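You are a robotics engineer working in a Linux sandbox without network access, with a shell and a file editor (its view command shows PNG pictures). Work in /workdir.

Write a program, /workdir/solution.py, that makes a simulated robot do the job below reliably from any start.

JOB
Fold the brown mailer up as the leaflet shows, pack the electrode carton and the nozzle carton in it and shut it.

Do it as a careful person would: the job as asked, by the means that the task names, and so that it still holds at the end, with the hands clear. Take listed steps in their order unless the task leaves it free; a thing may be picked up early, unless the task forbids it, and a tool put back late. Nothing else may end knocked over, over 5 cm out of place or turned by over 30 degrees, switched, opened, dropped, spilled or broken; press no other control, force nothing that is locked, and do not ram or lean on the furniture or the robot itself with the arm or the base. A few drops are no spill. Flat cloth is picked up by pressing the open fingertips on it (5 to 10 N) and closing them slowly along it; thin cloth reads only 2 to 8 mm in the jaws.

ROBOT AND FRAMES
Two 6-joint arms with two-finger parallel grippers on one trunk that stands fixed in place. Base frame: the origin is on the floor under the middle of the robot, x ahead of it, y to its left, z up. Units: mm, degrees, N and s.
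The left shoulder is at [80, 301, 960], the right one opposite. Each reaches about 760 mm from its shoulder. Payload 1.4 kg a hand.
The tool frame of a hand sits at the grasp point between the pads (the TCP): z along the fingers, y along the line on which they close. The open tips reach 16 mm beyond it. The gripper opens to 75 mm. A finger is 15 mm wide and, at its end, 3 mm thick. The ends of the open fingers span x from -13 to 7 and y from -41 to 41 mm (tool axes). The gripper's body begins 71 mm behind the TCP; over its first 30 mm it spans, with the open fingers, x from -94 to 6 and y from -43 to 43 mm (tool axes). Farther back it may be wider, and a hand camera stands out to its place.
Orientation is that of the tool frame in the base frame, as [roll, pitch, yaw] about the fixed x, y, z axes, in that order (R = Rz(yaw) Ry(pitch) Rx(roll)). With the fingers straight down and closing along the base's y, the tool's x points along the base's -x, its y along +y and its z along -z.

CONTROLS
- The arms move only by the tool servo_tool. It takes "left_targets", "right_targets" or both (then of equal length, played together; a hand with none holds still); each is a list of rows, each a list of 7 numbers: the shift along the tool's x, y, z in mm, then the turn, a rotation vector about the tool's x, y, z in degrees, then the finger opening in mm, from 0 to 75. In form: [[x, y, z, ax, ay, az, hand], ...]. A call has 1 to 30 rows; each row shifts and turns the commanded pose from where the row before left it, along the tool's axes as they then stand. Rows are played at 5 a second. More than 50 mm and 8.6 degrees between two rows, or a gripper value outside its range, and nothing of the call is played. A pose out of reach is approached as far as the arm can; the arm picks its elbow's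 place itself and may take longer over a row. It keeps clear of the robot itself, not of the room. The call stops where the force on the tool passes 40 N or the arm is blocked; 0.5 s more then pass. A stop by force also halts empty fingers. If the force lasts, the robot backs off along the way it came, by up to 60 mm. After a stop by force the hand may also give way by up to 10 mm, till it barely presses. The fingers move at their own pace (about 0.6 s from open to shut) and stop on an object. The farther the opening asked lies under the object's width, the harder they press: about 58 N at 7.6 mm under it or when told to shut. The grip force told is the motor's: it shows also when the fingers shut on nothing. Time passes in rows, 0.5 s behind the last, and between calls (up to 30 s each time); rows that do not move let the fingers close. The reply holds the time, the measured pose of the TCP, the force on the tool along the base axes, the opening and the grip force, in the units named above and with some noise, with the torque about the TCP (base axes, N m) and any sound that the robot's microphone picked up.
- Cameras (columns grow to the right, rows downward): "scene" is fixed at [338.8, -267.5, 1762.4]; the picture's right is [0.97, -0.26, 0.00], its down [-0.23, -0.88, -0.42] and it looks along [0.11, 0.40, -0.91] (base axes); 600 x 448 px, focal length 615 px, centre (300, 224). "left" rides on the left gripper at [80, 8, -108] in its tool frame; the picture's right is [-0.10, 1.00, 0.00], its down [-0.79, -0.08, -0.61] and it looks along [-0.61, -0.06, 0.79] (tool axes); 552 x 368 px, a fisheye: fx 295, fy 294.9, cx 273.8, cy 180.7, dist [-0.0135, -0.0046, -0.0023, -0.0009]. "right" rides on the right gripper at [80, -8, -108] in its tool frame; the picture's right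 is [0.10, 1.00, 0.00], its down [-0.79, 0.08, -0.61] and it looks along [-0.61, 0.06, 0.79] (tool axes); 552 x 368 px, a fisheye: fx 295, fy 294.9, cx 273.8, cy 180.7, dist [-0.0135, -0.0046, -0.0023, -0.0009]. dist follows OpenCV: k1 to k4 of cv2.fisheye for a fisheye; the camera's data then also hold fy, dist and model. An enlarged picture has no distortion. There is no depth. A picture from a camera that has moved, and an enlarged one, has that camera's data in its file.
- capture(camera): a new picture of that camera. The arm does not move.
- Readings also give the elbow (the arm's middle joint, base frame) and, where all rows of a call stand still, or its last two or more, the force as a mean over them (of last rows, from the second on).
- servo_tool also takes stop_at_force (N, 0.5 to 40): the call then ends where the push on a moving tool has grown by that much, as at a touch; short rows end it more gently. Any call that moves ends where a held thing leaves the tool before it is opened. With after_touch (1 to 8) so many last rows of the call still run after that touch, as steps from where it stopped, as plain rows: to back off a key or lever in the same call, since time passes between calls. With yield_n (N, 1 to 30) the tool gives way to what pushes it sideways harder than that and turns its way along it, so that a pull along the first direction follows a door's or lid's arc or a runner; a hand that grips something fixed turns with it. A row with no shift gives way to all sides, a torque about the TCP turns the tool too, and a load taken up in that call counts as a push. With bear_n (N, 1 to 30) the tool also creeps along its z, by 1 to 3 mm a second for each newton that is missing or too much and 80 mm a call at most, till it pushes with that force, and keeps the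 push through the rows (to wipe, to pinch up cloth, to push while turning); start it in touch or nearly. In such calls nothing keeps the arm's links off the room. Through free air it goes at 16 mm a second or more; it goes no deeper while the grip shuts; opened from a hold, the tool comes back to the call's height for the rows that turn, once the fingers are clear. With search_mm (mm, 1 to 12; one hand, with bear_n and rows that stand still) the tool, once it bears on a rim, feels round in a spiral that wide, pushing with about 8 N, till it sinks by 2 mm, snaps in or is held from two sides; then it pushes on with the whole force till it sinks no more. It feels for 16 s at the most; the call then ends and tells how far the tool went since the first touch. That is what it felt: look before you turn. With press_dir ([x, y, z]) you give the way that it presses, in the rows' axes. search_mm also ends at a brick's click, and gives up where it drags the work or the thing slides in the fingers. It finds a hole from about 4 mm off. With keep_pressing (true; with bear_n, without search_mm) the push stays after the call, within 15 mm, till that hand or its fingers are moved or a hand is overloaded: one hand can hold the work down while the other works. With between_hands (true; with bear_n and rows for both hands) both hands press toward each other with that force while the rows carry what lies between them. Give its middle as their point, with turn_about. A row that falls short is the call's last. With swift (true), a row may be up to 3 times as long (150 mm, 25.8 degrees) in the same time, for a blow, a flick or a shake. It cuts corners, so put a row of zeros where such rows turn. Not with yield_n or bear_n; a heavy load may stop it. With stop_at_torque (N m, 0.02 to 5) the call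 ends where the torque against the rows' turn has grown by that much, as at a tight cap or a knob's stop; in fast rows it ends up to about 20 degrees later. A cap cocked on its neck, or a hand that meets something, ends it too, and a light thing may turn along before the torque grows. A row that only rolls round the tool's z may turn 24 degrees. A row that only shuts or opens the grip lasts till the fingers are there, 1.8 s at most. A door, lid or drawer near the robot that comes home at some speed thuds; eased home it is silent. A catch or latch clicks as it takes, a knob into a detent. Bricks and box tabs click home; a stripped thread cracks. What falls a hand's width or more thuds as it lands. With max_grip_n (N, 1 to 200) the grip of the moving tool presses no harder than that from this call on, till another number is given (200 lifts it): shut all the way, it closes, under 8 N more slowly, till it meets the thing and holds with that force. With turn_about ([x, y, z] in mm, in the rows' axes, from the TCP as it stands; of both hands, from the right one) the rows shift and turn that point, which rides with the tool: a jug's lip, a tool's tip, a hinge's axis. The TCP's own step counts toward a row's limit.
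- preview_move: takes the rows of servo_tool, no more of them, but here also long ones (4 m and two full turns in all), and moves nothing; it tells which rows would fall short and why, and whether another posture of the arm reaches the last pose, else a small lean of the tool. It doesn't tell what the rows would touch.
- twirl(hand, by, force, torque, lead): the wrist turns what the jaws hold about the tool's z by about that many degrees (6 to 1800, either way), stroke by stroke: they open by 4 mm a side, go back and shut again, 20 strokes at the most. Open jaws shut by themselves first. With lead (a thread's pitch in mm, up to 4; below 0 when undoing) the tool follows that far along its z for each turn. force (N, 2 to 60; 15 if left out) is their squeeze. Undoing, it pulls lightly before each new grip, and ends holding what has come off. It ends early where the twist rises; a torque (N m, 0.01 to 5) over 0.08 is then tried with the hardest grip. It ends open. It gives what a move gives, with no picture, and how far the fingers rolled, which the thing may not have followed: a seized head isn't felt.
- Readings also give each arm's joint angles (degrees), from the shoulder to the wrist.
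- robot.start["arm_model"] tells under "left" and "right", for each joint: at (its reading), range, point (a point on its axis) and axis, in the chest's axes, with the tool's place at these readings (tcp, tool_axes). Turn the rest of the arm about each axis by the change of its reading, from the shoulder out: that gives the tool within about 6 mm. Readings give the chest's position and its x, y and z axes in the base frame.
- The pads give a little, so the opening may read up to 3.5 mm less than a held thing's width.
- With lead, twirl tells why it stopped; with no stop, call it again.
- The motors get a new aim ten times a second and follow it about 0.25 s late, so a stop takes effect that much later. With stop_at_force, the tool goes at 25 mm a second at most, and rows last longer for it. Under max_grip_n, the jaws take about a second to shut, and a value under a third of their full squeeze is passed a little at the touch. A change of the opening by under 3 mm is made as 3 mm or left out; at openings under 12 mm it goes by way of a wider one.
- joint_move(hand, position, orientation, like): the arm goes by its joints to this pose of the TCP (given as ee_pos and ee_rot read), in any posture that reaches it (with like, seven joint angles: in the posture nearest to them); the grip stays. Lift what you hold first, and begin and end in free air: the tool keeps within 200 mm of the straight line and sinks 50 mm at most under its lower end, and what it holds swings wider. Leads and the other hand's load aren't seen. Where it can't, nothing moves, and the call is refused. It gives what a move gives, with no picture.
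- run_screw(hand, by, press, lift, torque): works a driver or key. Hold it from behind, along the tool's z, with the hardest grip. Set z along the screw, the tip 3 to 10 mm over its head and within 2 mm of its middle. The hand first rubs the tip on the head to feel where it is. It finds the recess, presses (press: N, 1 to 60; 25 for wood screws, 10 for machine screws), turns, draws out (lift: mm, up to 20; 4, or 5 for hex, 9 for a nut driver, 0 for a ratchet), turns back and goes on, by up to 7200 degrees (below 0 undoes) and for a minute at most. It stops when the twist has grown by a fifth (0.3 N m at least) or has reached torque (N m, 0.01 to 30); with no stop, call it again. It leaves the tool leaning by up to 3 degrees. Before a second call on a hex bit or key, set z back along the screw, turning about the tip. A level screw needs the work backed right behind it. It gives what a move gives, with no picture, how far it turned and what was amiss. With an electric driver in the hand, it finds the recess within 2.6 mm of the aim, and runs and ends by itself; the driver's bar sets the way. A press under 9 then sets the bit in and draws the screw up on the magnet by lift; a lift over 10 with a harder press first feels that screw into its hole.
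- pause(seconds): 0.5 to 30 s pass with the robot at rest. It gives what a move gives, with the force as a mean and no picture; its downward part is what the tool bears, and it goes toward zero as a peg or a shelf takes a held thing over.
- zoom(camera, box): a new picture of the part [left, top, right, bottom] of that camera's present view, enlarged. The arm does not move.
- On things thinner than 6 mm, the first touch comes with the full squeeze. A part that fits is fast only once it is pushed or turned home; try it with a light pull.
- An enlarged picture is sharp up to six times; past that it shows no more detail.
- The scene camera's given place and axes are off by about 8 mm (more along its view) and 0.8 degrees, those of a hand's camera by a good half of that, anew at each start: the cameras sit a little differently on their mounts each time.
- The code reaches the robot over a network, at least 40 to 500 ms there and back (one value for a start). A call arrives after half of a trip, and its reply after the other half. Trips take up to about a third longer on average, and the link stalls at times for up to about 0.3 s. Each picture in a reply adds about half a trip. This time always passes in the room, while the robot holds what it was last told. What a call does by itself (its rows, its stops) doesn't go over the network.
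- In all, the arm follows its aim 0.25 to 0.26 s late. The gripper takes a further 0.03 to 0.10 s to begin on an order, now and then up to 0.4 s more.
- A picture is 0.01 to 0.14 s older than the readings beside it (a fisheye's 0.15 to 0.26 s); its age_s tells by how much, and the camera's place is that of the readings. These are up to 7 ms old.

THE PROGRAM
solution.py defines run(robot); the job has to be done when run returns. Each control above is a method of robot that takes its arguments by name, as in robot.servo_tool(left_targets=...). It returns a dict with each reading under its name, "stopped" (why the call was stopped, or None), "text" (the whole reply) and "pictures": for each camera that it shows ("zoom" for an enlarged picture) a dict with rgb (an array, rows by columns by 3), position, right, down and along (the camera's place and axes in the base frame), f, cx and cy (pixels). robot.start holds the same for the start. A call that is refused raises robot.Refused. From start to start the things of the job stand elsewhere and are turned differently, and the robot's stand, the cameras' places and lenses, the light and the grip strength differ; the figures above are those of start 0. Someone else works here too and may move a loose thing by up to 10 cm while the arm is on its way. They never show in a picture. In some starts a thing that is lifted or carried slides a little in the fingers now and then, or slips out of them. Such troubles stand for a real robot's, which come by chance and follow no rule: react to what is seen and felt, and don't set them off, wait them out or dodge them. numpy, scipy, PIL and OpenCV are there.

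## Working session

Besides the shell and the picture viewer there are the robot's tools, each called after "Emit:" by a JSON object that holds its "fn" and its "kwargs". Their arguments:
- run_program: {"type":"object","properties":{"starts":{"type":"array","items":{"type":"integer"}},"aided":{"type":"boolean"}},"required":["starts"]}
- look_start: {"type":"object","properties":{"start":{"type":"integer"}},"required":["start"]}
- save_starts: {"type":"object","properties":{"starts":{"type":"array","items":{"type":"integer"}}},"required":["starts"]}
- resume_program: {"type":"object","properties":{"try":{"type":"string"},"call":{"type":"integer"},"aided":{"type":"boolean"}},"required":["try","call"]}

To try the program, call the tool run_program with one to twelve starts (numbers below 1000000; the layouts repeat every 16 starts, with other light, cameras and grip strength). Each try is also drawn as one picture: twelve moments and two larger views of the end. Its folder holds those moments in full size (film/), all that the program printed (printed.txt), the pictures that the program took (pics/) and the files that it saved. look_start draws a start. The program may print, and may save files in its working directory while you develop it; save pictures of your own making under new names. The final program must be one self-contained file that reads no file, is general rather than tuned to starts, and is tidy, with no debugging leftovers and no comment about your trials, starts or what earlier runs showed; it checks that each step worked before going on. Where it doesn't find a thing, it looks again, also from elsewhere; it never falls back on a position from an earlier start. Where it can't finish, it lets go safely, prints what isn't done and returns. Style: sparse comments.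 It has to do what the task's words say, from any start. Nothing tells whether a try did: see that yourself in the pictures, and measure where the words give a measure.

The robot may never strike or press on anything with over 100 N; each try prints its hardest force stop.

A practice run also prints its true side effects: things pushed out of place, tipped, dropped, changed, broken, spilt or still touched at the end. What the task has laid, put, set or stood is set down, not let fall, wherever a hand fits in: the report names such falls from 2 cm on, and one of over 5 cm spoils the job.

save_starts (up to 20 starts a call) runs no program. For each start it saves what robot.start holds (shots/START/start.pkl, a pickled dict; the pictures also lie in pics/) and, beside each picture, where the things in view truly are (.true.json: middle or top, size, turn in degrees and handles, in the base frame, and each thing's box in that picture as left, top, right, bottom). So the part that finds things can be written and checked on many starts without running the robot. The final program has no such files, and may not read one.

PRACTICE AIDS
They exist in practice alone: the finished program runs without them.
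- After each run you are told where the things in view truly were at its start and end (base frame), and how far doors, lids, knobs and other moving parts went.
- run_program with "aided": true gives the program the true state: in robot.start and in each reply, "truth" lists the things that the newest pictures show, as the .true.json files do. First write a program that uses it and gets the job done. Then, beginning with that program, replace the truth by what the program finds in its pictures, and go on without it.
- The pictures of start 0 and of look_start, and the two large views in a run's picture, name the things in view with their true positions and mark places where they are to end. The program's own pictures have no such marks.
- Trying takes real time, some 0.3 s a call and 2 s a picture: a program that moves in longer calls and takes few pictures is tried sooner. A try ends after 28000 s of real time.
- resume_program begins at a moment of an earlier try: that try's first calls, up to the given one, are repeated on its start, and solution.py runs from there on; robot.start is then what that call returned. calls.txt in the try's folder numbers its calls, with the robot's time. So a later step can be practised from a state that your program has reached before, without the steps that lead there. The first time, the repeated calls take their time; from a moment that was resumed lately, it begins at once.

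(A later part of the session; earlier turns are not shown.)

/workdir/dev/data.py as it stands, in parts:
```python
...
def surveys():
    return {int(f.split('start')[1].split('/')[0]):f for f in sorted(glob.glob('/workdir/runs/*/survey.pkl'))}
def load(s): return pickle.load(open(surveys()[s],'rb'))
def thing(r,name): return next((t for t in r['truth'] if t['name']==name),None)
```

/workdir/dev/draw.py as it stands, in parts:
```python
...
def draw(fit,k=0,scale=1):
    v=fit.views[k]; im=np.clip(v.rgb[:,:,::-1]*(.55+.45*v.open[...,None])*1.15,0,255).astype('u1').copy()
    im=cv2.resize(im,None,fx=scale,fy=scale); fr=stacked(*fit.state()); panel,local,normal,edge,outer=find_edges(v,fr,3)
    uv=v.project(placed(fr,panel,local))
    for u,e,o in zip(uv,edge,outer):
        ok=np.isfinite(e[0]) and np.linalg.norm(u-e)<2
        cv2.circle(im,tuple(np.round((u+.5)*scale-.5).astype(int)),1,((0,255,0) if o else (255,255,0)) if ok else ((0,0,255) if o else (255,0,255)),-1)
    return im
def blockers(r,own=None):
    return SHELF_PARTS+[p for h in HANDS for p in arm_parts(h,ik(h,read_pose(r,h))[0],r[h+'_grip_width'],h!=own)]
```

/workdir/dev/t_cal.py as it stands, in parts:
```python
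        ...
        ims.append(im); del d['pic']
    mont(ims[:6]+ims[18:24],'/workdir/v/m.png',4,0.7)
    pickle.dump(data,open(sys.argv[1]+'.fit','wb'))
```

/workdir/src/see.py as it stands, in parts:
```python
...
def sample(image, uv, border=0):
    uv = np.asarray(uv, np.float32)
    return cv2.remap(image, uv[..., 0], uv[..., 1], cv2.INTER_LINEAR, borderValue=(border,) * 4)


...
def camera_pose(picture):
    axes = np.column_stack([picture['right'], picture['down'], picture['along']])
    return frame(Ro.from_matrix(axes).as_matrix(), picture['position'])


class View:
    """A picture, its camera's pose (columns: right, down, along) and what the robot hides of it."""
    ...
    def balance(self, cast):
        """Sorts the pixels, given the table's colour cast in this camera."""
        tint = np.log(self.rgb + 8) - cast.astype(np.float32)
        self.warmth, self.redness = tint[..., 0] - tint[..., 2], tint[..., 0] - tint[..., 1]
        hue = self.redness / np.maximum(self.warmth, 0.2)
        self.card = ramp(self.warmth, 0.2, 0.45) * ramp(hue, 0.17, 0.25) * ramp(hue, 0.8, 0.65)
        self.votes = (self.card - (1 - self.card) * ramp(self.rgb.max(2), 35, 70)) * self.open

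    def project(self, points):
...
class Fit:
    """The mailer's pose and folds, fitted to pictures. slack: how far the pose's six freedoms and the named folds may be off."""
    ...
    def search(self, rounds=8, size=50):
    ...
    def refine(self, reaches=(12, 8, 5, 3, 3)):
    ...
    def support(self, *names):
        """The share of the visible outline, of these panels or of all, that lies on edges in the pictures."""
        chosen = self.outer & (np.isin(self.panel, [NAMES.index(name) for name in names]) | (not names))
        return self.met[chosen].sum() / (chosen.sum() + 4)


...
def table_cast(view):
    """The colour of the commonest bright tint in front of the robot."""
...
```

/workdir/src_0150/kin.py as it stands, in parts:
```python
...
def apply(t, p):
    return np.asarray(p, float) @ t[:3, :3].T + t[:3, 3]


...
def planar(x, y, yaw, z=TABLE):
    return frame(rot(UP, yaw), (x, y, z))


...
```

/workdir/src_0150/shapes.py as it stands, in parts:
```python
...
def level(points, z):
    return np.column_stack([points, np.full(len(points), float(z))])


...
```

```bash
cd /workdir; cat src/fold.py
```

```text
from rig import *
import itertools

X, Y = np.array([1.0, 0, 0]), np.array([0, 1.0, 0])
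TIPS = (0.5, 0, TIP)
DRAG_SPOTS = np.array(mirrored([(55, -85), (108, -75), (60, 0), (118, -30), (118, 30), (185, 0), (108, 75), (55, 80),
                                (55, 135), (55, 185)]), float)


def sin(deg):
    return np.sin(np.radians(deg))


def cos(deg):
    return np.cos(np.radians(deg))


def slanted(toward, lean, camera, tilt=0.0):
    """Tool axes: fingers down, the hand tilted toward its camera's side, then leant toward another."""
    upright = aim(-cos(tilt) * UP - sin(tilt) * unit(camera), unit(camera))
    return rot(unit(np.cross(UP, toward)), lean) @ upright


def heading(azimuth, s=1):
    return np.array([s * cos(azimuth), sin(azimuth), 0])


def stance(azimuth, lean, camera, s=1):
    """Tool axes of a hand that leans toward one azimuth with its camera toward another; s = -1 mirrors them."""
    return slanted(heading(azimuth, s), lean, heading(camera, s))


def spring(length, angle):
    """The moment (N mm) of a crease of this length that is bent this far for the first time."""
    return 1.5 * length * np.radians(0.46 * angle + 3)


class Folder:
    def __init__(self, rig):
        self.rig, self.pose, self.folds = rig, None, {}

    def way(self, axes, point, grip, offset=TIPS, force=None):
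        """The point `offset` of the tool at a point in the mailer's frame, exerting a force there."""
        pose = self.pose @ frame(axes, np.asarray(point, float) - axes @ offset)
        return Way(pose, grip, None if force is None else self.pose[:3, :3] @ force, apply(self.pose, point))

    def where(self, hand, offset=TIPS):
        return apply(inv(self.pose) @ self.rig.pose(hand), offset)

    def refresh(self):
        self.rig.things = mailer_points(self.pose, self.folds)

    def approach(self, hand, way, back=(0, 0, 25)):
        self.refresh()
        self.rig.travel(hand, frame(None, self.pose[:3, :3] @ back) @ way.pose, way.grip)

    def behind(self, name, folds, spot, axes, gap=0.0, push=0.0, grip=0.0):
        """The shut fingertips against a panel's outer face, at a spot in the flat blank's coordinates."""
        panel = panel_frames(np.eye(4), {**self.folds, **folds})[name]
        normal = panel[:3, 2]
        reach = (block(-4.5, 5.5, -3, 3, -1, 0) @ axes.T @ normal).max()
        return self.way(axes, apply(panel, (*spot, 0)) - (reach + gap) * normal, grip, force=push * normal)

    def hold_down(self, hand, spot, axes, brace=0 * UP, press=22, grip=0):
        point = np.array([*spot, CARD + 3 * abs(axes[2, 1])])
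        if np.linalg.norm(self.where(hand) - point) > 60:
            self.approach(hand, self.way(axes, point, grip))
        self.rig.move(hand, [self.way(axes, point + 6 * UP, grip), self.way(axes, point, grip, force=brace - 0.8 * press * UP)], step=10, hold=1)
        self.show('hold', hand)
        asked = 0.8 * press
        for _ in range(3):
            missing = press - self.rig.force(hand)[2]
            if abs(missing) < 3:
                break
            asked += missing
            self.rig.move(hand, [self.way(axes, point, grip, force=brace - asked * UP)], hold=2); self.show('hold', hand)
        return asked

    def let_go(self, hand, shift=(0, 0, 30)):
        pose, grip = self.rig.pose(hand), self.rig.arms[hand].grip
        self.rig.move(hand, [Way(frame(None, s) @ pose, grip) for s in (6 * UP, self.pose[:3, :3] @ shift)], step=20)

    def shift(self, hand, start, goal):
        rig = self.rig
        def ways(turn):
            return [Way(p @ frame(rot(UP, turn) @ FINGERS_DOWN, (0, 0, TIP + 5)), 58) for p in (start, goal)]
        pick, place = max(map(ways, (0, 180)), key=lambda w: min(rig.ease({hand: v}) for v in w))
        def up(way, z, grip):
            return Way(frame(None, z * UP) @ way.pose, grip)
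        self.refresh()
        rig.travel(hand, up(pick, 40, 0).pose, 62)
        rig.move(hand, [up(pick, 0, 62)], hold=1); self.show('at', hand)
        rig.move(hand, [up(pick, 0, 0)], hold=4, max_grip_n=20); self.show('grip', hand)
        rig.move(hand, [up(pick, 35, 0), up(place, 35, 0), up(place, 1, 0)], step=25, hold=1); self.show('put', hand)
        rig.move(hand, [up(place, 1, 60)], hold=2, max_grip_n=200)
        rig.move(hand, [up(place, 50, 60)], step=25)

    def slide(self, goal, edge):
        """Both hands bear on the flat blank, far apart, and draw it over the table."""
        rig = self.rig
        path = [between(self.pose, goal, f) for f in np.linspace(0, 1, 9)]

        def ways(spot, axes, poses, height=0.0, press=0.0):
            points = np.array([apply(pose, (*spot, CARD + 1 + height)) for pose in poses])
            steps = np.diff(points, axis=0, prepend=points[:1])
            drag = 0.6 * steps / (np.linalg.norm(steps, axis=1, keepdims=True) + 0.3)
            return [Way(frame(axes, p - axes @ TIPS), 0, press * (d - UP), p) for p, d in zip(points, drag)]

        def choices(hand):
            for spot in DRAG_SPOTS:
                if min(apply(pose, (*spot, 0))[0] for pose in path) > edge + 25:
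                    options = [slanted(SIDE[hand] * Y, 10, -X, tilt) for tilt in (-18, -5, 12)]
                    ease, best = max((min(rig.ease({hand: way}) for way in ways(spot, axes, path[::4])), i)
                                     for i, axes in enumerate(options))
                    if ease > 20:
                        yield [spot, options[best], np.array([apply(pose, (*spot, 0))[1] for pose in path])]

        pairs = [(min((left[2] - right[2]).min(), 170) - 0.2 * abs(np.linalg.norm(left[0] - right[0]) - 230)
                  - 0.15 * np.linalg.norm(left[0] + right[0]), left, right)
                 for left, right in itertools.product(*map(choices, HANDS))]
        score, *pair = max(pairs, key=lambda p: p[0], default=(0, None, None))
        if score < 90:
            return False

        def both(*args):
            return {hand: ways(spot, axes, *args) for hand, (spot, axes, _) in zip(HANDS, pair)}

        print('spots', pair[0][0], pair[1][0], score)
        self.refresh()
        for hand, (way,) in both(path[:1], 25).items():
            rig.travel(hand, way.pose, 0)
        rig.together(both(path[:1], 0, 8), step=9, hold=1); self.show('down', 'left'); self.show('down', 'right')
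        for hand, choice in zip(HANDS, pair):
            choice[0] = self.where(hand)[:2]
        rig.together(both(path, 0, 8), step=10, hold=1)
        last = {hand: track[-1] for hand, track in both(path, 0, 8).items()}
        rig.settle(last, (1, 1, 0))
        self.pose = goal; self.show('slid', 'left'); self.show('slid', 'right')
        rig.together({hand: [Way(frame(None, z * UP) @ rig.pose(hand), 0) for z in (-2, 5, 40)] for hand in HANDS}, step=12)
        self.show('up', 'left')
        return True

    def lift_edge(self, hand, hinge, out, camera, length, top, follow, push, grip=30, tilt=0):
        """One pad comes down on the table, bears on a flat flap's edge and takes it up by friction."""
        rig = self.rig
        pad = (0.5, np.sign(slanted(out, 0, camera)[:, 1] @ out) * grip / 2, TIP)

        def at(angle, gap, push, press):
            along = cos(angle) * out + sin(angle) * UP
            return self.way(slanted(out, 16 - follow * angle, camera, tilt), np.r_[hinge, 0.5] + (length + gap) * along,
                            grip, pad, -push * along - press * UP)

        self.approach(hand, at(0, 7, 0, 0))
        rig.move(hand, [at(0, 7, 0, -8), at(0, 7, 0, 6)], step=10, hold=1); self.show('down', hand, pad)
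        press = 6 + np.clip(5 - rig.force(hand)[2], -6, 6)
        rig.move(hand, [at(0, 7, 0, press), at(0, 0, 14, press)], step=7, hold=1); self.show('edge', hand, pad)
        rise = [at(a, 0, np.interp(a, (3, 18), (14, push)), -1) for a in np.linspace(0, top, 23)[1:]]
        rig.move(hand, [at(0, 0, 14, press - 4), at(0, 0, 14, press - 7)] + rise, step=20, hold=3); self.show('up', hand, pad)
        rig.move(hand, [at(0.8 * top, 0, 6, 0), at(0.5 * top, 0, 2, 0), at(0.45 * top, 12, 0, 0)], step=12); self.show('off', hand, pad)

    def raise_edge(self, hand, name, point, *args):
        for attempt in range(4):
            held = self.lift_edge(hand, *args)
            self.sync()
            print('edge at', apply(panel_frames(np.eye(4), self.folds)[name], (*point, 0)))
            if apply(panel_frames(np.eye(4), self.folds)[name], (*point, 0))[2] >= 10:
                return
        raise Trouble(f'the {name} does not come up')

    def push_wall(self, hand, name, out, lead):
        """Shut fingertips lift a wall from behind, crease it nearly flat and let it come back upright."""
        rig = self.rig

        def at(angle, gap=0.0, load=1.0):
            axes = slanted(out, np.interp(angle, (25, 40, 90, 140, 170), lead), -X)
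            return self.behind(name, {name: angle}, (18, out[1] * 98.5), axes, gap, load * spring(170, angle) / 47)

        rig.move(hand, [at(a) for a in range(34, 171, 8)], step=9, hold=2); self.zoom(); self.show('top', hand); self.show('top', OTHER[hand])
        rig.robot.pause(seconds=6)
        rig.move(hand, [at(a, load=max(0, a - 100) / 70) for a in range(170, 89, -10)] + [at(88, 8, 0)], step=12); self.show('off', hand)
        self.folds[name] = 100
        self.let_go(hand, 25 * out + 15 * UP)

    def back_wall(self):
        rig, (left, right) = self.rig, HANDS
        self.hold_down(right, (18, -22), slanted(-Y, 50, -X))
        self.raise_edge(left, 'tuck', (18, 262), (18, 51.5), Y, -X, 210.7, 35, 0.8, 9)

        def under(y, z, lean):
            return self.way(slanted(Y, lean, -X), (18, 51.5 + y, z), 0)

        self.approach(left, under(224, 3, 52), back=(0, 5, 12))
        rig.move(left, [under(224, 3, 52), under(194, 4, 52)], step=12); self.show('in', left)
        rig.move(left, [under(186, 35, 62), under(170, 75, 72), under(143, 110, 74)], step=12); self.show('lift', left)
        rig.move(left, [under(128, 88, 74), under(88, 52, 73)], step=12, hold=1); self.show('half', left)
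        rig.move(left, [under(102 * cos(a), 102 * sin(a), 70) for a in range(40, 91, 10)], step=12, hold=3); self.show('arc', left)
        rig.move(left, [under(102 * cos(a), 102 * sin(a), 70) for a in range(80, 39, -10)] + [under(50, 20, 70)], step=16); self.show('deep', left)

        self.push_wall(left, 'back', Y, (70, 70, 55, 40, 25))
        self.let_go(right, (0, -20, 50))
        self.folds['lid'] = -15
        self.sync()

    def front_wall(self):
        rig, (left, right) = self.rig, HANDS
        axes, upright = slanted(-Y, 54, -X), slanted(-Y, 1, -X, 16)
        self.approach(right, self.way(slanted(-Y, 16, -X), (25, -175, 30), 0))
        self.approach(left, self.way(upright, (18, -25, 5), 0))
        self.hold_down(left, (18, 20), upright, -7 * Y)
        self.raise_edge(right, 'front', (25, -111), (25, -51.5), -Y, -X, 59.5, 38, 0, 22)
        self.approach(right, self.way(axes, (18, -122, 3), 0), back=(0, -5, 12))
        rig.move(right, [self.way(axes, (18, -122, 3), 0), self.way(axes, (18, -96, 4), 0)], step=9, hold=1); self.show('in', right)
        self.push_wall(right, 'front', -Y, (56, 58, 56, 58, 61))
        self.folds['back'] = 88
        self.let_go(left, (0, -15, 70))

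    def carry(self, hand, poses):
        """Takes the mailer by its front wall through these poses."""
        rig, angle = self.rig, self.folds['front']
        wall = panel_frames(np.eye(4), self.folds)['front']

        def ease(axes, point):
            held = inv(self.pose) @ self.way(axes, point, 0).pose
            return min(rig.ease({hand: Way(frame(None, 30 * UP) @ pose @ held, 0)}) for pose in [self.pose] + poses)

        axes, point = max(((slanted(-Y, 84 - angle, -X, tilt), apply(wall, (x, -87, CARD / 2)))
                           for tilt in (0, 10, 20) for x in (-25, -45, -62)), key=lambda option: ease(*option))
        print('carry', point, ease(axes, point))
        self.approach(hand, self.way(axes, point, 34), back=-38 * axes[:, 2])
        rig.move(hand, [self.way(axes, point, 34)], hold=1)
        rig.move(hand, [self.way(axes, point, 0)], hold=2, max_grip_n=30); self.show('pinch', hand)
        held = inv(self.pose) @ rig.pose(hand)
        rig.move(hand, [Way(frame(None, 3 * UP) @ pose @ held, 0) for pose in [self.pose] + poses], step=15, turn=5); self.show('carried', hand)
        rig.move(hand, [Way(poses[-1] @ held, 0)], hold=1)
        rig.settle({hand: Way(poses[-1] @ held, 0)}, (1, 1, 0))
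        self.pose = planar(*(rig.pose(hand) @ inv(held))[:2, 3], yaw_of(rig.pose(hand) @ inv(held)))
        rig.move(hand, [Way(self.pose @ held, 30)], hold=2, max_grip_n=200); self.show('set', hand)
        self.let_go(hand, -45 * axes[:, 2])

    def hold_floor(self, s):
        """The hand opposite to the end s bears on the floor."""
        self.hold_down(END[-s], (-40 * s, -5), stance(205, 28, 195, s))

    def ear(self, s, wall):
        rig, hand, name = self.rig, END[s], f'{END[s]} {wall} ear'
        first, last, y = {'back': ((-15, 52, -120), (-40, 52, -135), 1), 'front': ((0, 35, -130), (20, 35, -145), -1)}[wall]

        def at(angle, gap=0.0, load=1.0, height=None):
            axes = stance(*(first + np.subtract(last, first) * angle / 135), s)
            height = height or np.interp(angle, (-20, 30, 85, 148), (20, 32, 34, 11))
            return self.behind(name, {name: angle, wall: np.interp(angle, (0, 90), (self.folds[wall], 90))},
                               (120 * s, (51.5 + height) * y), axes, gap, load * spring(54, max(0, angle)) / 35)

        begin = int(self.folds.get(name, 0))
        gap = 12 - 0.2 * min(0, begin)
        self.approach(hand, at(begin, gap, 0), back=(30 * s, 0, 12))
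        rig.move(hand, [at(begin, gap, 0)] + [at(a) for a in range(begin, 147, 12)] + [at(148)], step=10, hold=15); self.show('top', hand)
        rig.move(hand, [at(a, 0, max(0, a - 85) / 60, 10) for a in range(145, 80, -15)] + [at(78, 8, 0, 12)], step=12); self.show('off', hand)
        self.folds[name] = 86
        self.let_go(hand, (25 * s, 0, 15))

    def side(self, s):
        """One fingertip lifts the side flap and curls it over the ears while the other keeps its outer wall up."""
        hand = END[s]
        self.raise_edge(hand, f'{hand} inner', (212 * s, -20), (88.3 * s, -20), s * X, -Y, 123.4, 32, 0, 12, 66, 12)
        self.roll(s)

    def roll(self, s):
        rig, hand, out = self.rig, END[s], s * X
        outer, top, inner = (f'{hand} {name}' for name in ('outer', 'top', 'inner'))
        first = np.sign(slanted(out, 0, -Y)[:, 1] @ -out)

        def at(rise, curl, far, lean, tilt, spread, push):
            panel = panel_frames(np.eye(4), {outer: rise, top: curl / 2, inner: curl / 2})[inner]
            tip = apply(panel, (s * (154 + far), -8, -1))
            grip = spread * max(0, 90 - s * tip[0]) / cos(lean)
            force = -push * out - 2 * sin(min(curl, 90)) * UP
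            return self.way(slanted(out, lean, -Y, tilt), tip, grip, (0.5, first * (grip / 2 + 2 * (curl < 60)), TIP - 1), force)

        axes = slanted(out, 54, -Y, 5)
        self.approach(hand, self.way(axes, (222 * s, -8, 3), 0), back=(5 * s, 0, 12))
        rig.move(hand, [self.way(axes, (222 * s, -8, 3), 0), self.way(axes, (195 * s, -8, 4), 0)], step=9); self.show('in', hand)
        keys = np.array([(3, 22, 38, 54, 5, 0, 0), (15, 25, 32, 58, 10, 0, 0), (40, 26, 32, 58, 20, 0, 0.5), (68, 28, 32, 45, 26, 0, 1),
                (88, 50, 32, 22, 28, 0, 1.5), (90, 60, 33, 20, 28, 1.6, 1.5), (90, 90, 36, 20, 28, 1.35, 1), (90, 110, 38, 18, 28, 1, 2),
                (90, 135, 42, 8, 26, 1, 2)])
        rig.move(hand, [at(*(a + (b - a) * f)) for a, b in zip(keys, keys[1:]) for f in np.linspace(0, 1, 6)[1:]], step=15); self.show('rolled', hand)
        return self.lock(s)

    def lock(self, s):
        """Pinches the double wall shut at its foot and drags the inner wall down till its tab clicks."""
        rig, hand = self.rig, END[s]

        def at(x, z, grip, press=0.0):
            return self.way(slanted(s * X, 0, -Y, 24), (x * s, -5, z), grip, force=-press * UP)

        rig.clicks = 0
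        rig.move(hand, [at(72, 12, 40), at(77, 10, 28)], step=6, hold=1); self.show('deep', hand)
        for squeeze, presses in ((14, (18, 24)), (20, (22, 30)), (30, (26, 32))):
            for _ in range(2):
                if rig.move(hand, [at(83, 10, 0, -3)], step=4, hold=8, max_grip_n=squeeze):
                    break
            self.show('pinch', hand)
            for press in presses:
                if rig.width(hand) < 11.5 and not rig.clicks:
                    rig.move(hand, [at(85, 10, 0, press)], step=3, hold=3); self.show('press', hand)
            if rig.clicks:
                break
        rig.move(hand, [at(85, 8, 0, 2)], step=5, hold=1)
        rig.move(hand, [at(85, 8, 26)], hold=2, max_grip_n=200); self.show('open', hand)
        self.let_go(hand, (0, -28, 66)); self.show('away', hand)
        return rig.clicks > 0

    def press_ridge(self, s):
        """The fingertips, set across the double wall's top, press its tab home."""
        hand, axes = END[s], slanted(-Y, 12, s * X)

        def at(z, press=0.0):
            return self.way(axes, (82.5 * s, -8, z), 0, force=-press * UP)

        self.approach(hand, at(68), back=(0, 0, 12))
        self.rig.settle({hand: at(68)}, within=1.5); self.show('over', hand)
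        self.rig.move(hand, [at(62, 8), at(61, 24)], step=4, hold=4); self.show('ridge', hand)
        self.let_go(hand); self.show('off', hand)

    def pack(self, hand, start, y, width, height, lean, clear=0.0):
        """Takes a carton across its width and sets it down lengthwise on the mailer's floor."""
        rig, s = self.rig, -SIDE[hand]
        goal = self.pose @ frame(rot(X, lean), (0, y, CARD + clear + width / 2 * abs(sin(lean))))
        held = frame(slanted(X, 0, s * X, 10), (0, 0, height)) @ frame(None, -np.array(TIPS))
        start = max((start, start @ planar(0, 0, 180, 0)), key=lambda p: rig.ease({hand: Way(p @ held, 58)}))

        def over(pose, z, grip, press=0.0):
            return Way(frame(None, z * UP) @ pose @ held, grip, -press * UP)

        self.refresh()
        rig.travel(hand, over(start, 40, 0).pose, 62)
        rig.move(hand, [over(start, 0, 62)], hold=1); self.show('at', hand)
        rig.move(hand, [over(start, 0, 0)], hold=4, max_grip_n=25); self.show('grip', hand)
        turned = frame(goal[:3, :3], start[:3, 3])
        rig.move(hand, [over(start, 30, 0), over(turned, 80, 0), over(self.pose @ frame(rot(X, lean), (0, y / 3, 0)), 80, 0)], step=30, turn=8, hold=1); self.show('over', hand)
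        near = over(goal, 20, 0)
        rig.move(hand, [near], hold=1)
        extra = rig.settle({hand: near}, within=1.5)[hand]; self.show('in', hand)
        goal = frame(None, extra) @ goal
        rig.move(hand, [over(goal, 0, 0, 0 if clear else 2)], step=8, hold=1); self.show('put', hand)
        rig.move(hand, [over(goal, 0, width + 5)], hold=2, max_grip_n=200); self.show('open', hand)
        rig.move(hand, [Way(goal @ held @ frame(None, (0, 0, -z)), grip) for z, grip in ((22, width + 5), (30, 0))], step=8, hold=2); self.show('up', hand)

    def nudge(self, hand):
        """The fingers spread between the back wall and the carton, which so moves toward the front."""
        axes = slanted(-Y, 20, -SIDE[hand] * X, 10)
        spread = [(36 - g / 4.5, 10 + g / 8, g) for g in (*range(12, 37, 4), 39)]
        path = [(26, 38, 0), (36, 11, 0), (36, 10, 0), *spread, spread[-1], spread[-1]]
        self.rig.move(hand, [self.way(axes, (0, y, z), grip) for y, z, grip in path], step=8); self.show('nudged', hand)
        self.rig.move(hand, [self.way(axes, (0, y, z), 20) for y, z in ((27, 15), (27, 16), (27, 17), (0, 85))], step=14)

    def on_tuck(self, s, lid, tuck, grip=0.0, force=None):
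        """The hand at the end s pinches the tuck flap from its free edge."""
        panel = panel_frames(np.eye(4), {**self.folds, 'lid': lid, 'tuck': tuck})['tuck']
        axes = panel[:3, :3] @ aim(-cos(33) * Y - sin(33) * s * X, s * X)
        return self.way(axes, apply(panel, (32 * s, 226, CARD / 2)), grip, force=force)

    def wing(self, s):
        rig, hand, holder, name = self.rig, END[s], END[-s], f'{END[s]} wing'
        lid = self.folds.get('lid', 0)
        self.approach(holder, self.on_tuck(-s, lid, 0, 36), back=(-25 * s, 0, 45))
        rig.move(holder, [self.on_tuck(-s, lid, 0, 36)], hold=1)
        rig.move(holder, [self.on_tuck(-s, lid, 0, 0)], hold=3, max_grip_n=200); self.show('pinch', holder)
        rig.move(holder, [self.on_tuck(-s, 12, 0, 0, -9 * UP)], step=6, hold=1); self.show('hold', holder)
        self.folds['lid'] = 12

        def at(angle, gap=0.0, load=1.0):
            axes = stance(*np.add((2, 58, -70), np.multiply((-32, 10, -40), angle / 150)), s)
            return self.behind(name, {name: angle}, (110 * s, 170), axes, gap, load * spring(91, max(60, angle)) / 33)

        def both(ways):
            return {hand: ways, holder: [self.on_tuck(-s, 12, 0, 0, -9 * UP - way.force @ self.pose[:3, :3] * 0.7) for way in ways]}

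        self.approach(hand, at(0, 12, 0), back=(30 * s, 5, 10))
        rig.together(both([at(0, 12, 0)] + [at(a) for a in range(0, 61, 12)]), step=10); self.show('60', hand)
        rig.together(both([at(a) for a in range(72, 145, 12)] + [at(148)]), step=10, hold=6); self.show('top', hand); self.show('top', holder); self.zoom()
        rig.together(both([at(a, 0, max(0, a - 85) / 60) for a in range(145, 80, -15)] + [at(75, 10, 0)]), step=12); self.show('off', hand)
        self.folds[name] = 88
        self.let_go(hand, (25 * s, 0, 10))

    def drop_tuck(self, s, lid, tuck):
        hand = END[s]
        self.rig.move(hand, [self.on_tuck(s, lid, tuck)], step=5)
        self.rig.move(hand, [self.on_tuck(s, lid, tuck, 34)], hold=2); self.show('open', hand)
        self.folds.update(lid=lid, tuck=tuck)
        self.let_go(hand, -55 * (inv(self.pose) @ self.rig.pose(hand))[:3, 2])

    def bend_tuck(self, s):
        """One hand holds the front wall while the other, which has the tuck flap, turns it over."""
        rig, hand, holder = self.rig, END[s], END[-s]
        axes = slanted(-Y, 0, -s * X, 48)

        def wall(grip, force=0 * UP):
            return self.way(axes, (-41 * s, -52, 44), grip, force=force)

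        rig.move(hand, [self.on_tuck(s, 0, 0, 0, -4 * UP)], step=6)
        self.folds['lid'] = 0
        self.approach(holder, wall(28), back=(-22 * s, 0, 26))
        rig.move(holder, [wall(28)], hold=1)
        rig.move(holder, [wall(0)], hold=3, max_grip_n=200)
        rig.move(holder, [wall(0, -8 * UP - 1.5 * Y)], step=5); self.show('wall', holder)
        for lid, tuck in ((-8, 30), (-16, 60), (-23, 85), (-27, 102)):
            rig.move(hand, [self.on_tuck(s, lid, tuck, 0, 2.5 * Y - 3 * UP)], step=10, turn=4, hold=1); self.show('bend', hand)
        self.zoom()
        rig.move(hand, [self.on_tuck(s, -12, 75), self.on_tuck(s, -4, 60)], step=10, turn=4); self.show('back', hand)
        rig.move(holder, [wall(0), wall(28)], hold=2)
        self.let_go(holder, (-35 * s, -5, 32))
        rig.park(holder)
        self.drop_tuck(s, 20, 56)

    def close(self, s):
        """One hand backs the mailer. The other, astride the tuck flap's crease, curls the flap and leads it inside."""
        rig, hand, backer = self.rig, END[s], END[-s]
        lid, rest = self.folds['lid'], self.folds['tuck']

        def pad(side, lean, point, grip, force):
            axes = slanted(-Y, lean, s * X, 32)
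            return self.way(axes, point, grip, (0.5, side * np.sign(axes[1, 1]) * grip / 2, TIP - 1), force)

        def at(lid, tuck, gap=0.0):
            panels = panel_frames(np.eye(4), {'back': 90, 'lid': lid, 'tuck': tuck})
            flap = panels['tuck']
            front = apply(flap, (0, 241, -gap))
            across = apply(panels['lid'], (0, 178, np.interp(lid, (48, 55), (-3, 0)))) - front
            lean = max(np.degrees(np.arcsin(unit(across)[2])), np.interp(lid, (0, 48), (8, -5)))
            load = np.clip((tuck - rest) / (102 - rest), 0, 1) * spring(146, max(tuck, 102)) / 31
            drag = np.interp(lid, (48, 62), (1, 3)) - load * (0.31 + cos(tuck))
            return pad(-1, lean, front, np.linalg.norm(across), (load * flap[:3, 2] + drag * flap[:3, 1]) * (not gap))

        def down(lid, lean, grip, press):
            panel = panel_frames(np.eye(4), {'back': 90, 'lid': lid})['lid']
            return pad(1, lean, apply(panel, (0, 178, -3)), grip, -press * UP)

        def backing(way, gap=0.0):
            push = max(0, way.force @ self.pose[:3, 1])
            return self.behind('back', {'back': 90}, (0, 94), stance(168, 60, 275, s), gap, push)

        def both(ways, gap=0.0):
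            return {hand: ways, backer: [backing(way, gap) for way in ways]}

        first = at(lid, rest, 8)
        self.approach(backer, backing(first, 12), back=(-15 * s, 3, 10))
        self.approach(hand, first, back=(0, 0, 15))
        extra = rig.follow(both([first], 3), step=8)
        extra = rig.follow(both([at(a, rest + 4) for a in np.linspace(lid, 48, 9)]), extra, step=8); self.show('half', hand); self.show('half', backer)
        for tuck in (72, 88, 102, 112):
            extra = rig.follow(both([at(48, tuck - 7), at(48, tuck)]), extra, step=5); self.show('curl', hand)
        for lid, tuck in ((55, 112), (61, 111), (66, 109), (67, 108)):
            extra = rig.follow(both([at(lid, tuck)]), extra, step=5); self.show('enter', hand); print(extra)
        self.zoom()
        extra = rig.follow(both([down(68, 24, 52, 3), down(70, 18, 66, 4), down(74, 18, 75, 4)]), extra, step=4); self.show('free', hand)
        extra = rig.follow(both([down(82, 16, 75, 6)], 2), extra, step=4); self.show('down', hand)
        extra = rig.follow(both([down(90, 16, 75, 9)], 4), extra, step=4); self.show('down', hand)
        extra = rig.follow(both([down(90, 16, 75, 14)], 12), extra, step=4); self.show('down', hand)
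        self.folds.update(lid=90, tuck=90)
        self.let_go(backer, (-30 * s, 10, 25)); self.show('off', hand)
        self.let_go(hand, (0, -10, 55)); self.show('off', hand)

    def press_lid(self, s):
        rig, hand = self.rig, END[s]

        def top(lid, gap=0.0, press=0.0):
            return self.behind('lid', {'back': 90, 'lid': lid}, (0, 195), slanted(-Y, 5, s * X, 15), gap, press)

        rig.move(hand, [top(62, 25), top(62, 15), top(62, 5)] + [top(a, 0, 3) for a in range(66, 91, 6)], step=6, hold=1); self.show('shut', hand)
        rig.move(hand, [top(90, 0, 10)], step=3, hold=3); self.show('press', hand)
        self.let_go(hand, (0, 0, 50)); self.show('off', hand)
```

```bash
cd /workdir; cat dev/lab.py dev/data.py dev/draw.py dev/calib0.py dev/dry.py solution.py
```

```text
import sys,pickle,os,glob
sys.path.insert(0,'/workdir/src')
from fold import *
np.set_printoptions(precision=1,suppress=True,linewidth=170)
def tname(n): return n[13:].replace(' wall top',' top').replace(' wall','').replace('lid wing','wing').replace('tuck flap','tuck').replace('lid tuck','tuck').replace('lid flap','tuck')
def angles(r): return {tname(t['name']):round(t['now'],1) for t in r.get('truth',[]) if 'now' in t}
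def truepose(r):
    m=[t for t in r.get('truth',[]) if t['name']=='brown mailer']
    return m[0] if m else None
def ab(k): return k.replace('left ','L').replace('right ','R').replace('front ear','fe').replace('back ear','be')
class Count:
    def __init__(s,robot,n=0): s.r=robot; s.n=n; s.start=robot.start; s.Refused=robot.Refused
    def __getattr__(s,k):
        f=getattr(s.r,k)
        def g(**a):
            r=f(**a); s.n+=1; J=s.__dict__.get('J')
            if J is not None and type(s.r).__name__!='Fake':
                last=r if 'left_ee_pos' in r else J.rig.last
                with open('states.pkl','ab') as fh: pickle.dump(dict(arms=J.rig.arms,pose=J.pose,folds=J.folds,n=s.n,seen=J.seen,last={k:v for k,v in last.items() if k!='pictures'}),fh)
            return r
        return g
class Lab(Folder):
    seen={}
    def show(s,tag,h,off=TIPS):
        r=s.rig.last; m=truepose(r); a=angles(r)
        ch={ab(k):v for k,v in a.items() if abs(v-s.seen.get(k,0))>.9}; s.seen.update({k:v for k,v in a.items() if ab(k) in ch})
        P='' if m is None else '%d,%d,%d/%d/%d'%(*m['centre'],m['yaw'],m['tilt'])
        extra=[f'{k}={v}' for k,v in r.items() if 'sound' in k or 'heard' in k or 'click' in k]
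        print(s.rig.robot.n,tag,s.where(h,off).round().astype(int),(s.rig.force(h)@s.pose[:3,:3]).round().astype(int),'g%.1f/%d'%(s.rig.width(h),s.rig.squeeze(h)),P if P!=s.seen.get('P') else '',' '.join(f'{k}={v}' for k,v in ch.items()),*extra); s.seen['P']=P
    def zoom(s,w=150):
        from cam import View
        u,v=View(s.scene).project(apply(s.pose,(0,20,40))); s.rig.last['truth']=s.rig.robot.zoom(camera='scene',box=[int(u-w),int(v-w*.75),int(u+w),int(v+w*.75)]).get('truth',[])
    def raise_edge(s,h,n,*a): s.pried=n; Folder.raise_edge(s,h,n,*a)
    def tips(s,h,w=60): s.rig.robot.zoom(camera=h,box=[274-w,165-int(w*.67),274+w,165+int(w*.67)])
    def cap(s,h): s.rig.last['truth']=s.rig.robot.capture(camera=h).get('truth',[])
    def sync(s):
        if type(s.rig.robot.r).__name__=='Fake':
            for k in ('front','tuck','left inner','right inner'):
                if k==getattr(s,'pried',None): s.folds[k]=max(s.folds.get(k,0),15)
        s.zoom(); m=truepose(s.rig.last)
        if m:
            ax=[t['axis'] for t in s.rig.last['truth'] if t['name'].endswith('outer wall')]
            yaw=m['yaw']
            if ax: y2=yaw+wrap(np.degrees(np.arctan2(ax[0][1],ax[0][0]))-90-yaw,180); yaw=(yaw+2*y2)/3
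            s.pose=planar(*m['centre'][:2],yaw)
        s.folds.update(angles(s.rig.last))
    def save(s,tag):
        pickle.dump(dict(arms=s.rig.arms,pose=s.pose,folds=s.folds,n=s.rig.robot.n,scene=s.scene,seen=s.seen,last={k:v for k,v in s.rig.last.items() if k!='pictures'}),open(tag+'.pkl','wb')); print('SAVED',tag,s.rig.robot.n)
def begin(robot,state=None,start=14):
    robot=Count(robot,1)
    if isinstance(state,tuple):
        fh=open(glob.glob(f'/workdir/runs/{state[0]:03d}_*')[0]+'/states.pkl','rb')
        while True:
            d=pickle.load(fh)
            if d['n']==state[1]: break
        d['scene']=pickle.load(open(f'/workdir/shots/{start}/start.pkl','rb'))['pictures']['scene']; robot.start=d['last']
    elif state: d=pickle.load(open(state,'rb')); robot.start=d['last']
    J=Lab(Rig(robot)); robot.J=J
    if state:
        J.rig.arms=d['arms']; J.pose=d['pose']; J.folds=d['folds']; robot.n=d['n']; J.scene=d['scene']; J.seen=d['seen']
        if d['last']['stopped']:
            for h in HANDS: J.rig.resync(h)
        if type(robot.r).__name__=='Fake': robot.r.place(J)
    else:
        cal=pickle.load(open(f'/workdir/dev/cal{start}.pkl','rb'))
        for h in HANDS: a=J.rig.arms[h]; a.offsets=cal[h]['dq']; a.base=frame(None,(0,0,3 if h=='right' else 1))@cal[h]['base']; a.mount=cal[h]['mount']
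        J.scene=pickle.load(open(f'/workdir/shots/{start}/start.pkl','rb'))['pictures']['scene']; J.pose=planar(374,60,-85.6)
    if type(robot.r).__name__=='Fake': robot.r.J=J
    return J
def carton(J,name):
    t=[t for t in J.rig.robot.capture(camera='scene').get('truth',[]) if t['name'].startswith(name)]
    if not t: return planar(*{'electrode':(340,415,61),'nozzle':(401,-374,0)}[name])
    print(name,apply(inv(J.pose),t[0]['centre']),t[0]['yaw'],t[0]['tilt'])
    return planar(*t[0]['centre'][:2],t[0]['yaw'])
import sys,pickle,glob,json; sys.path[:0]=['/workdir/src','/workdir']
import numpy as np
from mont import mont
np.set_printoptions(precision=1,suppress=True,linewidth=170)
def surveys():
    return {int(f.split('start')[1].split('/')[0]):f for f in sorted(glob.glob('/workdir/runs/*/survey.pkl'))}
def load(s): return pickle.load(open(surveys()[s],'rb'))
def thing(r,name): return next((t for t in r['truth'] if t['name']==name),None)
from data import *
from see import *
def draw(fit,k=0,scale=1):
    v=fit.views[k]; im=np.clip(v.rgb[:,:,::-1]*(.55+.45*v.open[...,None])*1.15,0,255).astype('u1').copy()
    im=cv2.resize(im,None,fx=scale,fy=scale); fr=stacked(*fit.state()); panel,local,normal,edge,outer=find_edges(v,fr,3)
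    uv=v.project(placed(fr,panel,local))
    for u,e,o in zip(uv,edge,outer):
        ok=np.isfinite(e[0]) and np.linalg.norm(u-e)<2
        cv2.circle(im,tuple(np.round((u+.5)*scale-.5).astype(int)),1,((0,255,0) if o else (255,255,0)) if ok else ((0,0,255) if o else (255,0,255)),-1)
    return im
def blockers(r,own=None):
    return SHELF_PARTS+[p for h in HANDS for p in arm_parts(h,ik(h,read_pose(r,h))[0],r[h+'_grip_width'],h!=own)]
import pickle,sys
from blank import *
from scipy.optimize import least_squares
B0=frame(None,(400,0,740))
def solve(D,h):
    qs=[ik(h,read_pose(d['r'],h))[0] for d in D]
    C=[inv(read_pose(d['r'],h))@d['given'] for d in D]
    def res(x):
        P=x.reshape(-1,6); out=[]
        for d,q,c in zip(D,qs,C):
            T=B0@twist(P[2])@inv(B0)@fk(h,q+P[0])@c@twist(P[1]); tip=inv(c)
            out.append(untwist(inv(T@tip)@d['true']@tip)*[1,1,1,3,3,3])
        return np.r_[np.ravel(out),P[0]*.5,P[1]*[.15,.15,.15,1,1,1],P[2]*[.15,.15,.15,.7,.7,.7]]
    P=least_squares(res,np.zeros(18)).x.reshape(3,6)
    return dict(dq=P[0],base=B0@twist(P[2])@inv(B0),mount=twist(P[1]))
if __name__=='__main__':
    data=pickle.load(open(sys.argv[1]+'.fit','rb'))
    cal={h:solve([d for d in data if d['h']==h],h) for h in HANDS}
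    for h in HANDS: print(cal[h]['dq'].round(2),untwist(cal[h]['mount']).round(2))
    pickle.dump(cal,open(sys.argv[2],'wb'))
import sys,pickle,importlib.util,os,time
sys.path.insert(0,'/workdir/src')
from rig import *
class Fake:
    class Refused(Exception): pass
    J=None
    def __init__(s,start):
        s.start=pickle.load(open(f'/workdir/shots/{start}/start.pkl','rb')); s.start['truth']=[]
        s.g={h:75 for h in HANDS}; s.T={h:frame(FINGERS_DOWN,(260,480*SIDE[h],980)) for h in HANDS}; s.t=0; s.n=0; s.start.update({k:v for k,v in s.reply().items() if k!='pictures'})
    def place(s,J):
        for h in HANDS: s.T[h]=J.rig.arms[h].command; s.g[h]=J.rig.arms[h].grip
        J.rig.last=s.reply()
    def reply(s):
        r={'stopped':None,'text':'','t':s.t,'truth':[],'pictures':{}}; s.n+=1
        for h in HANDS:
            r[h+'_ee_pos']=s.T[h][:3,3]; r[h+'_ee_rot']=Ro.from_matrix(s.T[h][:3,:3]).as_euler('xyz',degrees=True)
            r[h+'_mean force']=r[h+'_ft_force']=r[h+'_wrist_torque']=[0,0,0]; r[h+'_grip_width']=s.g[h]+4*(20<s.g[h]<65); r[h+'_grasp_force']=0
        return r
    def servo_tool(s,left_targets=None,right_targets=None,**k):
        rows={'left':left_targets,'right':right_targets}; worst={}
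        for i in range(len(left_targets or right_targets)):
            s.t+=.2
            for h in HANDS:
                if rows[h]:
                    row=np.array(rows[h][i]); assert np.linalg.norm(row[:3])<=50 and np.linalg.norm(row[3:6])<=8.6
                    s.T[h]=s.T[h]@twist(row[:6]); s.g[h]=row[6]; q,m=ik(h,s.T[h]); o=OTHER[h]
                    for k,v,lim in (('limit',m,4),('other',arm_gap(h,q,s.g[h],arm_points(o,ik(o,s.T[o])[0],s.g[o])),20),('shelf',arm_gap(h,q,s.g[h],SHELF),20),('table',height_over_table(h,q,s.g[h]),-6)):
                        if v<lim: worst[k]=min(worst.get(k,99),round(v))
                    if s.J is not None and s.J.pose is not None:
                        tips=[apply(s.T[h],(0.5,k*s.g[h]/2,TIP)) for k in (1,-1)]; Th=s.J.rig.arms[h].true(s.T[h]); qt=ik(h,Th)[0]; tips=[apply(Th,(0.5,k*s.g[h]/2,TIP)) for k in (1,-1)]
                        if i%2==0 or i==len(rows[h])-1:
                          for n,t in panel_frames(s.J.pose,s.J.folds).items():
                            p=apply(t,PANEL_POINTS[n]); p=p[(np.min([np.linalg.norm(p-c,axis=1) for c in tips],0)>25)&(p[:,2]>TABLE+5)]
                            if len(p):
                                v=arm_gap(h,qt,s.g[h],p)
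                                if v<6: worst[n]=min(worst.get(n,99),round(v))
        s.t+=.7
        if worst: print('DRY:',worst)
        return s.reply()
    def pause(s,seconds): s.t+=seconds; return s.reply()
    def capture(s,camera): s.n+=1; return {'pictures':{camera:s.start['pictures'][camera]}}
    def zoom(s,camera,box): s.n+=1; return {'pictures':{'zoom':s.start['pictures'][camera]}}
_jf=Arm.joints_for
if __name__=='__main__':
    Arm.joints_for=lambda s,w:_jf(s,Way(w.pose,w.grip))
    spec=importlib.util.spec_from_file_location('sol','/workdir/solution.py'); m=importlib.util.module_from_spec(spec); spec.loader.exec_module(m)
    os.chdir('/tmp'); f=Fake(int(sys.argv[1])); t=time.time(); m.run(f); print('calls',f.n,'time',round(f.t),'cpu',round(time.time()-t))
import sys; sys.path.insert(0,'/workdir/dev')
from lab import *
from cam import View
STANCES=[(90,0,180,0,170),(90,28,180,22,130),(90,55,180,0,80),(100,42,225,0,110),(180,0,180,30,130),(180,20,90,40,90),(180,0,90,8,170),(90,40,180,10,60)]
def run(robot):
    rig=Rig(robot); out=dict(start=robot.start,views=[])
    m=truepose(robot.start); M=planar(*m['centre'][:2],m['yaw'])
    rig.things=np.r_[mailer_points(M,{}),shell(620,640,-400,400,760,1050,25)]
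    for h in HANDS: rig.park(h)
    print(list(rig.last.get('pictures',{})),type(rig.last.get('pictures')))
    r=robot.capture(camera='scene'); out['scene']=r; out['parked']={k:v for k,v in rig.last.items() if k!='pictures'}
    v=View(r['pictures']['scene']); uv=v.project(mailer_points(M,{})); lo,hi=uv.min(0)-18,uv.max(0)+18
    box=[int(max(0,lo[0])),int(max(0,lo[1])),int(min(600,hi[0])),int(min(448,hi[1]))]
    out['zoom']=robot.zoom(camera='scene',box=box); print(box,out['zoom']['pictures']['zoom']['rgb'].shape)
    centre=apply(M,(0,55,0))
    for h in HANDS:
        s=SIDE[h]; flip=np.diag([1,s,1.])
        for az,lean,cam,tilt,z in STANCES:
            axes=slanted(flip@heading(az),lean,flip@heading(cam),tilt)
            ray=axes@(-sin(24),0,cos(24))
            for f in (0,.3,.6,1,1.5):
                goal=centre*(1-f)+f*np.array([380,60*s,TABLE]) if f<=1 else np.array([380,140*s,TABLE])
                eye=axes@(80,0,-124); d=(z+eye[2])/-ray[2]
                T=frame(axes,goal-d*ray-axes@(80,0,-108))
                if rig.ease({h:Way(T,75)})>22: break
            else: print('skip',h,az,lean,cam,tilt); continue
            try: rig.travel(h,T,75,hold=3)
            except Trouble as e: print(e); continue
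            r=robot.capture(camera=h)
            out['views'].append(dict(h=h,pic=r['pictures'][h],r={k:v for k,v in rig.last.items() if k!='pictures'},f=f,cmd=rig.arms[h].command))
        rig.park(h)
    out['scene2']=robot.capture(camera='scene')
    pickle.dump(out,open('survey.pkl','wb'))
```

```bash
cd /workdir/dev; cat > t_col.py <<'E'
from draw import *
for s in surveys():
    D=load(s); m=thing(D['start'],'brown mailer'); M=planar(*m['centre'][:2],m['yaw']); out=[]
    for cam,items in (('scene',[(D['scene']['pictures']['scene'],D['parked'],None)]),)+tuple((h,[(v['pic'],v['r'],h) for v in D['views'] if v['h']==h][:8:3]) for h in HANDS):
        row=[]
        for pic,r,own in items:
            v=View(pic,camera_pose(pic),blockers(r,own)); c=table_cast(v)
            if c is None: row.append('none'); continue
            v.balance(c); uv=v.project(apply(M,level(np.mgrid[-60:61:10,-70:170:10].reshape(2,-1).T,3)))[None]
            ok=sample(v.open,uv)[0]>.99; w=sample(v.warmth,uv)[0][ok]; rd=sample(v.redness,uv)[0][ok]
            row.append('%.2f/%.2f/%d(%.2f)'%(np.median(w),np.median(rd/w),np.median(sample(v.rgb,uv)[0][ok][:,0]),c[0]-c[2]))
        out.append(' '.join(row))
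    print(s,' | '.join(out))
E
python3 t_col.py
```

```text
16 0.35/0.32/219(0.05) | 0.36/0.32/221(0.04) 0.43/0.33/207(0.04) 0.36/0.32/222(0.04) | 0.34/0.32/213(0.02) 0.37/0.32/179(0.02) 0.37/0.32/192(0.02)
17 0.46/0.34/192(0.15) | 0.43/0.32/223(0.22) 0.47/0.34/231(0.20) 0.46/0.33/219(0.20) | 0.46/0.34/195(0.18) 0.52/0.36/169(0.18) 0.50/0.36/185(0.18)
18 0.42/0.32/201(0.10) | 0.39/0.32/228(0.08) 0.44/0.33/245(0.08) 0.42/0.32/220(0.08) | 0.40/0.32/205(0.06) 0.45/0.33/187(0.06) 0.47/0.34/162(0.06)
19 0.43/0.33/203(0.10) | 0.40/0.32/224(0.10) 0.47/0.34/211(0.10) 0.42/0.33/225(0.11) | 0.42/0.32/205(0.06) 0.45/0.34/192(0.07) 0.47/0.35/203(0.06)
20 0.34/0.32/231(0.06) | 0.30/0.33/207(0.04) 0.36/0.33/206(0.05) 0.33/0.32/223(0.04) | 0.29/0.33/248(0.06) 0.34/0.33/226(0.06) 0.33/0.33/235(0.06)
21 0.47/0.35/199(0.09) | 0.47/0.35/184(0.13) 0.51/0.36/176(0.13) 0.44/0.34/195(0.14) | 0.49/0.36/191(0.19) 0.51/0.35/171(0.18) 0.51/0.36/189(0.18)
22 0.47/0.36/159(0.04) | 0.45/0.36/208(0.06) 0.51/0.38/200(0.07) 0.47/0.36/199(0.07) | 0.47/0.36/177(0.08) 0.52/0.37/160(0.07) 0.50/0.37/172(0.08)
23 0.46/0.34/210(0.23) | 0.43/0.32/227(0.16) 0.49/0.35/212(0.17) 0.46/0.33/205(0.17) | 0.44/0.32/211(0.07) 0.49/0.36/193(0.09) 0.47/0.35/184(0.09)
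24 0.51/0.39/158(-0.05) | 0.46/0.37/174(0.01) 0.50/0.39/155(0.02) 0.45/0.37/179(0.01) | 0.51/0.40/160(0.07) 0.54/0.40/160(0.07) 0.50/0.39/173(0.07)
25 0.43/0.33/215(0.10) | 0.48/0.35/166(0.11) 0.49/0.36/181(0.12) 0.46/0.35/181(0.11) | 0.47/0.35/191(0.08) 0.48/0.35/199(0.06) 0.50/0.36/172(0.07)
26 0.47/0.37/184(0.04) | 0.46/0.36/185(0.06) 0.51/0.38/163(0.07) 0.47/0.36/177(0.07) | 0.47/0.36/167(-0.00) 0.50/0.37/171(-0.00) 0.49/0.36/173(-0.01)
27 0.45/0.33/208(0.16) | 0.54/0.37/183(0.14) 0.53/0.38/184(0.15) 0.47/0.35/182(0.17) | 0.44/0.31/211(0.18) 0.48/0.33/227(0.17) 0.46/0.32/215(0.17)
```

```bash
cd /workdir/dev; sed -i 's/self.card = ramp(self.warmth, 0.2, 0.45)/self.card = ramp(self.warmth, 0.13, 0.29)/; s/np.maximum(self.warmth, 0.2)/np.maximum(self.warmth, 0.13)/' ../src/see.py
cat > t_hv.py <<'E'
from draw import *
import time
ims=[]
for s in map(int,sys.argv[1:]):
    D=load(s); m=thing(D['start'],'brown mailer'); M=planar(*m['centre'][:2],m['yaw']); row=[]
    for h in HANDS:
        cast=None
        for d in [v for v in D['views'] if v['h']==h]:
            v=View(d['pic'],camera_pose(d['pic']),blockers(d['r'],h))
            cast=table_cast(v) if cast is None else cast
            v.balance(cast); t=time.time()
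            f=Fit([v],M,{},(22,22,10,2.5,2.5,3),{}).search().refine()
            row.append('%.2f'%f.support()); im=draw(f); cv2.putText(im,f'{s}{h[0]} {f.support():.2f} n{f.met.sum()}',(5,20),0,.6,(255,255,255),2); ims.append(im)
    print(s,*row,round(time.time()-t,2))
n=4; ims=ims[:16]
cv2.imwrite('/workdir/v/m.png',cv2.resize(np.vstack([np.hstack(ims[i:i+n]) for i in range(0,len(ims),n)]),None,fx=.8,fy=.8,interpolation=cv2.INTER_AREA))
E
python3 t_hv.py 20 16 17 18 19 21 22 23 24 25 26 27
```

```text
20 0.90 0.92 0.95 0.94 0.95 0.95 0.96 0.48 0.94 0.89 0.94 0.94 0.95 0.93 0.95 0.96 0.21
16 0.89 0.95 0.93 0.95 0.91 0.89 0.94 0.47 0.89 0.94 0.93 0.82 0.91 0.90 0.94 0.89 0.21
17 0.93 0.92 0.90 0.86 0.93 0.92 0.95 0.29 0.94 0.94 0.94 0.93 0.95 0.95 0.93 0.88 0.21
18 0.94 0.96 0.96 0.92 0.98 0.95 0.95 0.95 0.88 0.95 0.94 0.86 0.95 0.90 0.96 0.32 0.21
19 0.90 0.93 0.89 0.94 0.93 0.93 0.94 0.89 0.94 0.95 0.97 0.92 0.93 0.93 0.95 0.93 0.21
21 0.94 0.91 0.32 0.30 0.65 0.16 0.95 0.24 0.96 0.94 0.94 0.93 0.60 0.95 0.92 0.96 0.2
22 0.96 0.92 0.89 0.92 0.91 0.95 0.94 0.13 0.92 0.93 0.92 0.88 0.93 0.86 0.94 0.25 0.21
23 0.95 0.95 0.96 0.94 0.95 0.96 0.95 0.94 0.83 0.97 0.91 0.90 0.92 0.89 0.94 0.93 0.2
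24 0.90 0.97 0.95 0.84 0.92 0.89 0.95 0.63 0.95 0.96 0.95 0.95 0.80 0.93 0.93 0.95 0.18
25 0.94 0.93 0.84 0.92 0.96 0.89 0.95 0.82 0.94 0.95 0.93 0.86 0.96 0.95 0.96 0.93 0.2
26 0.85 0.97 0.94 0.64 0.95 0.91 0.96 0.88 0.92 0.97 0.95 0.42 0.96 0.95 0.94 0.44 0.2
27 0.85 0.92 0.93 0.93 0.92 0.93 0.94 0.93 0.96 0.88 0.96 0.91 0.95 0.95 0.94 0.94 0.21
```

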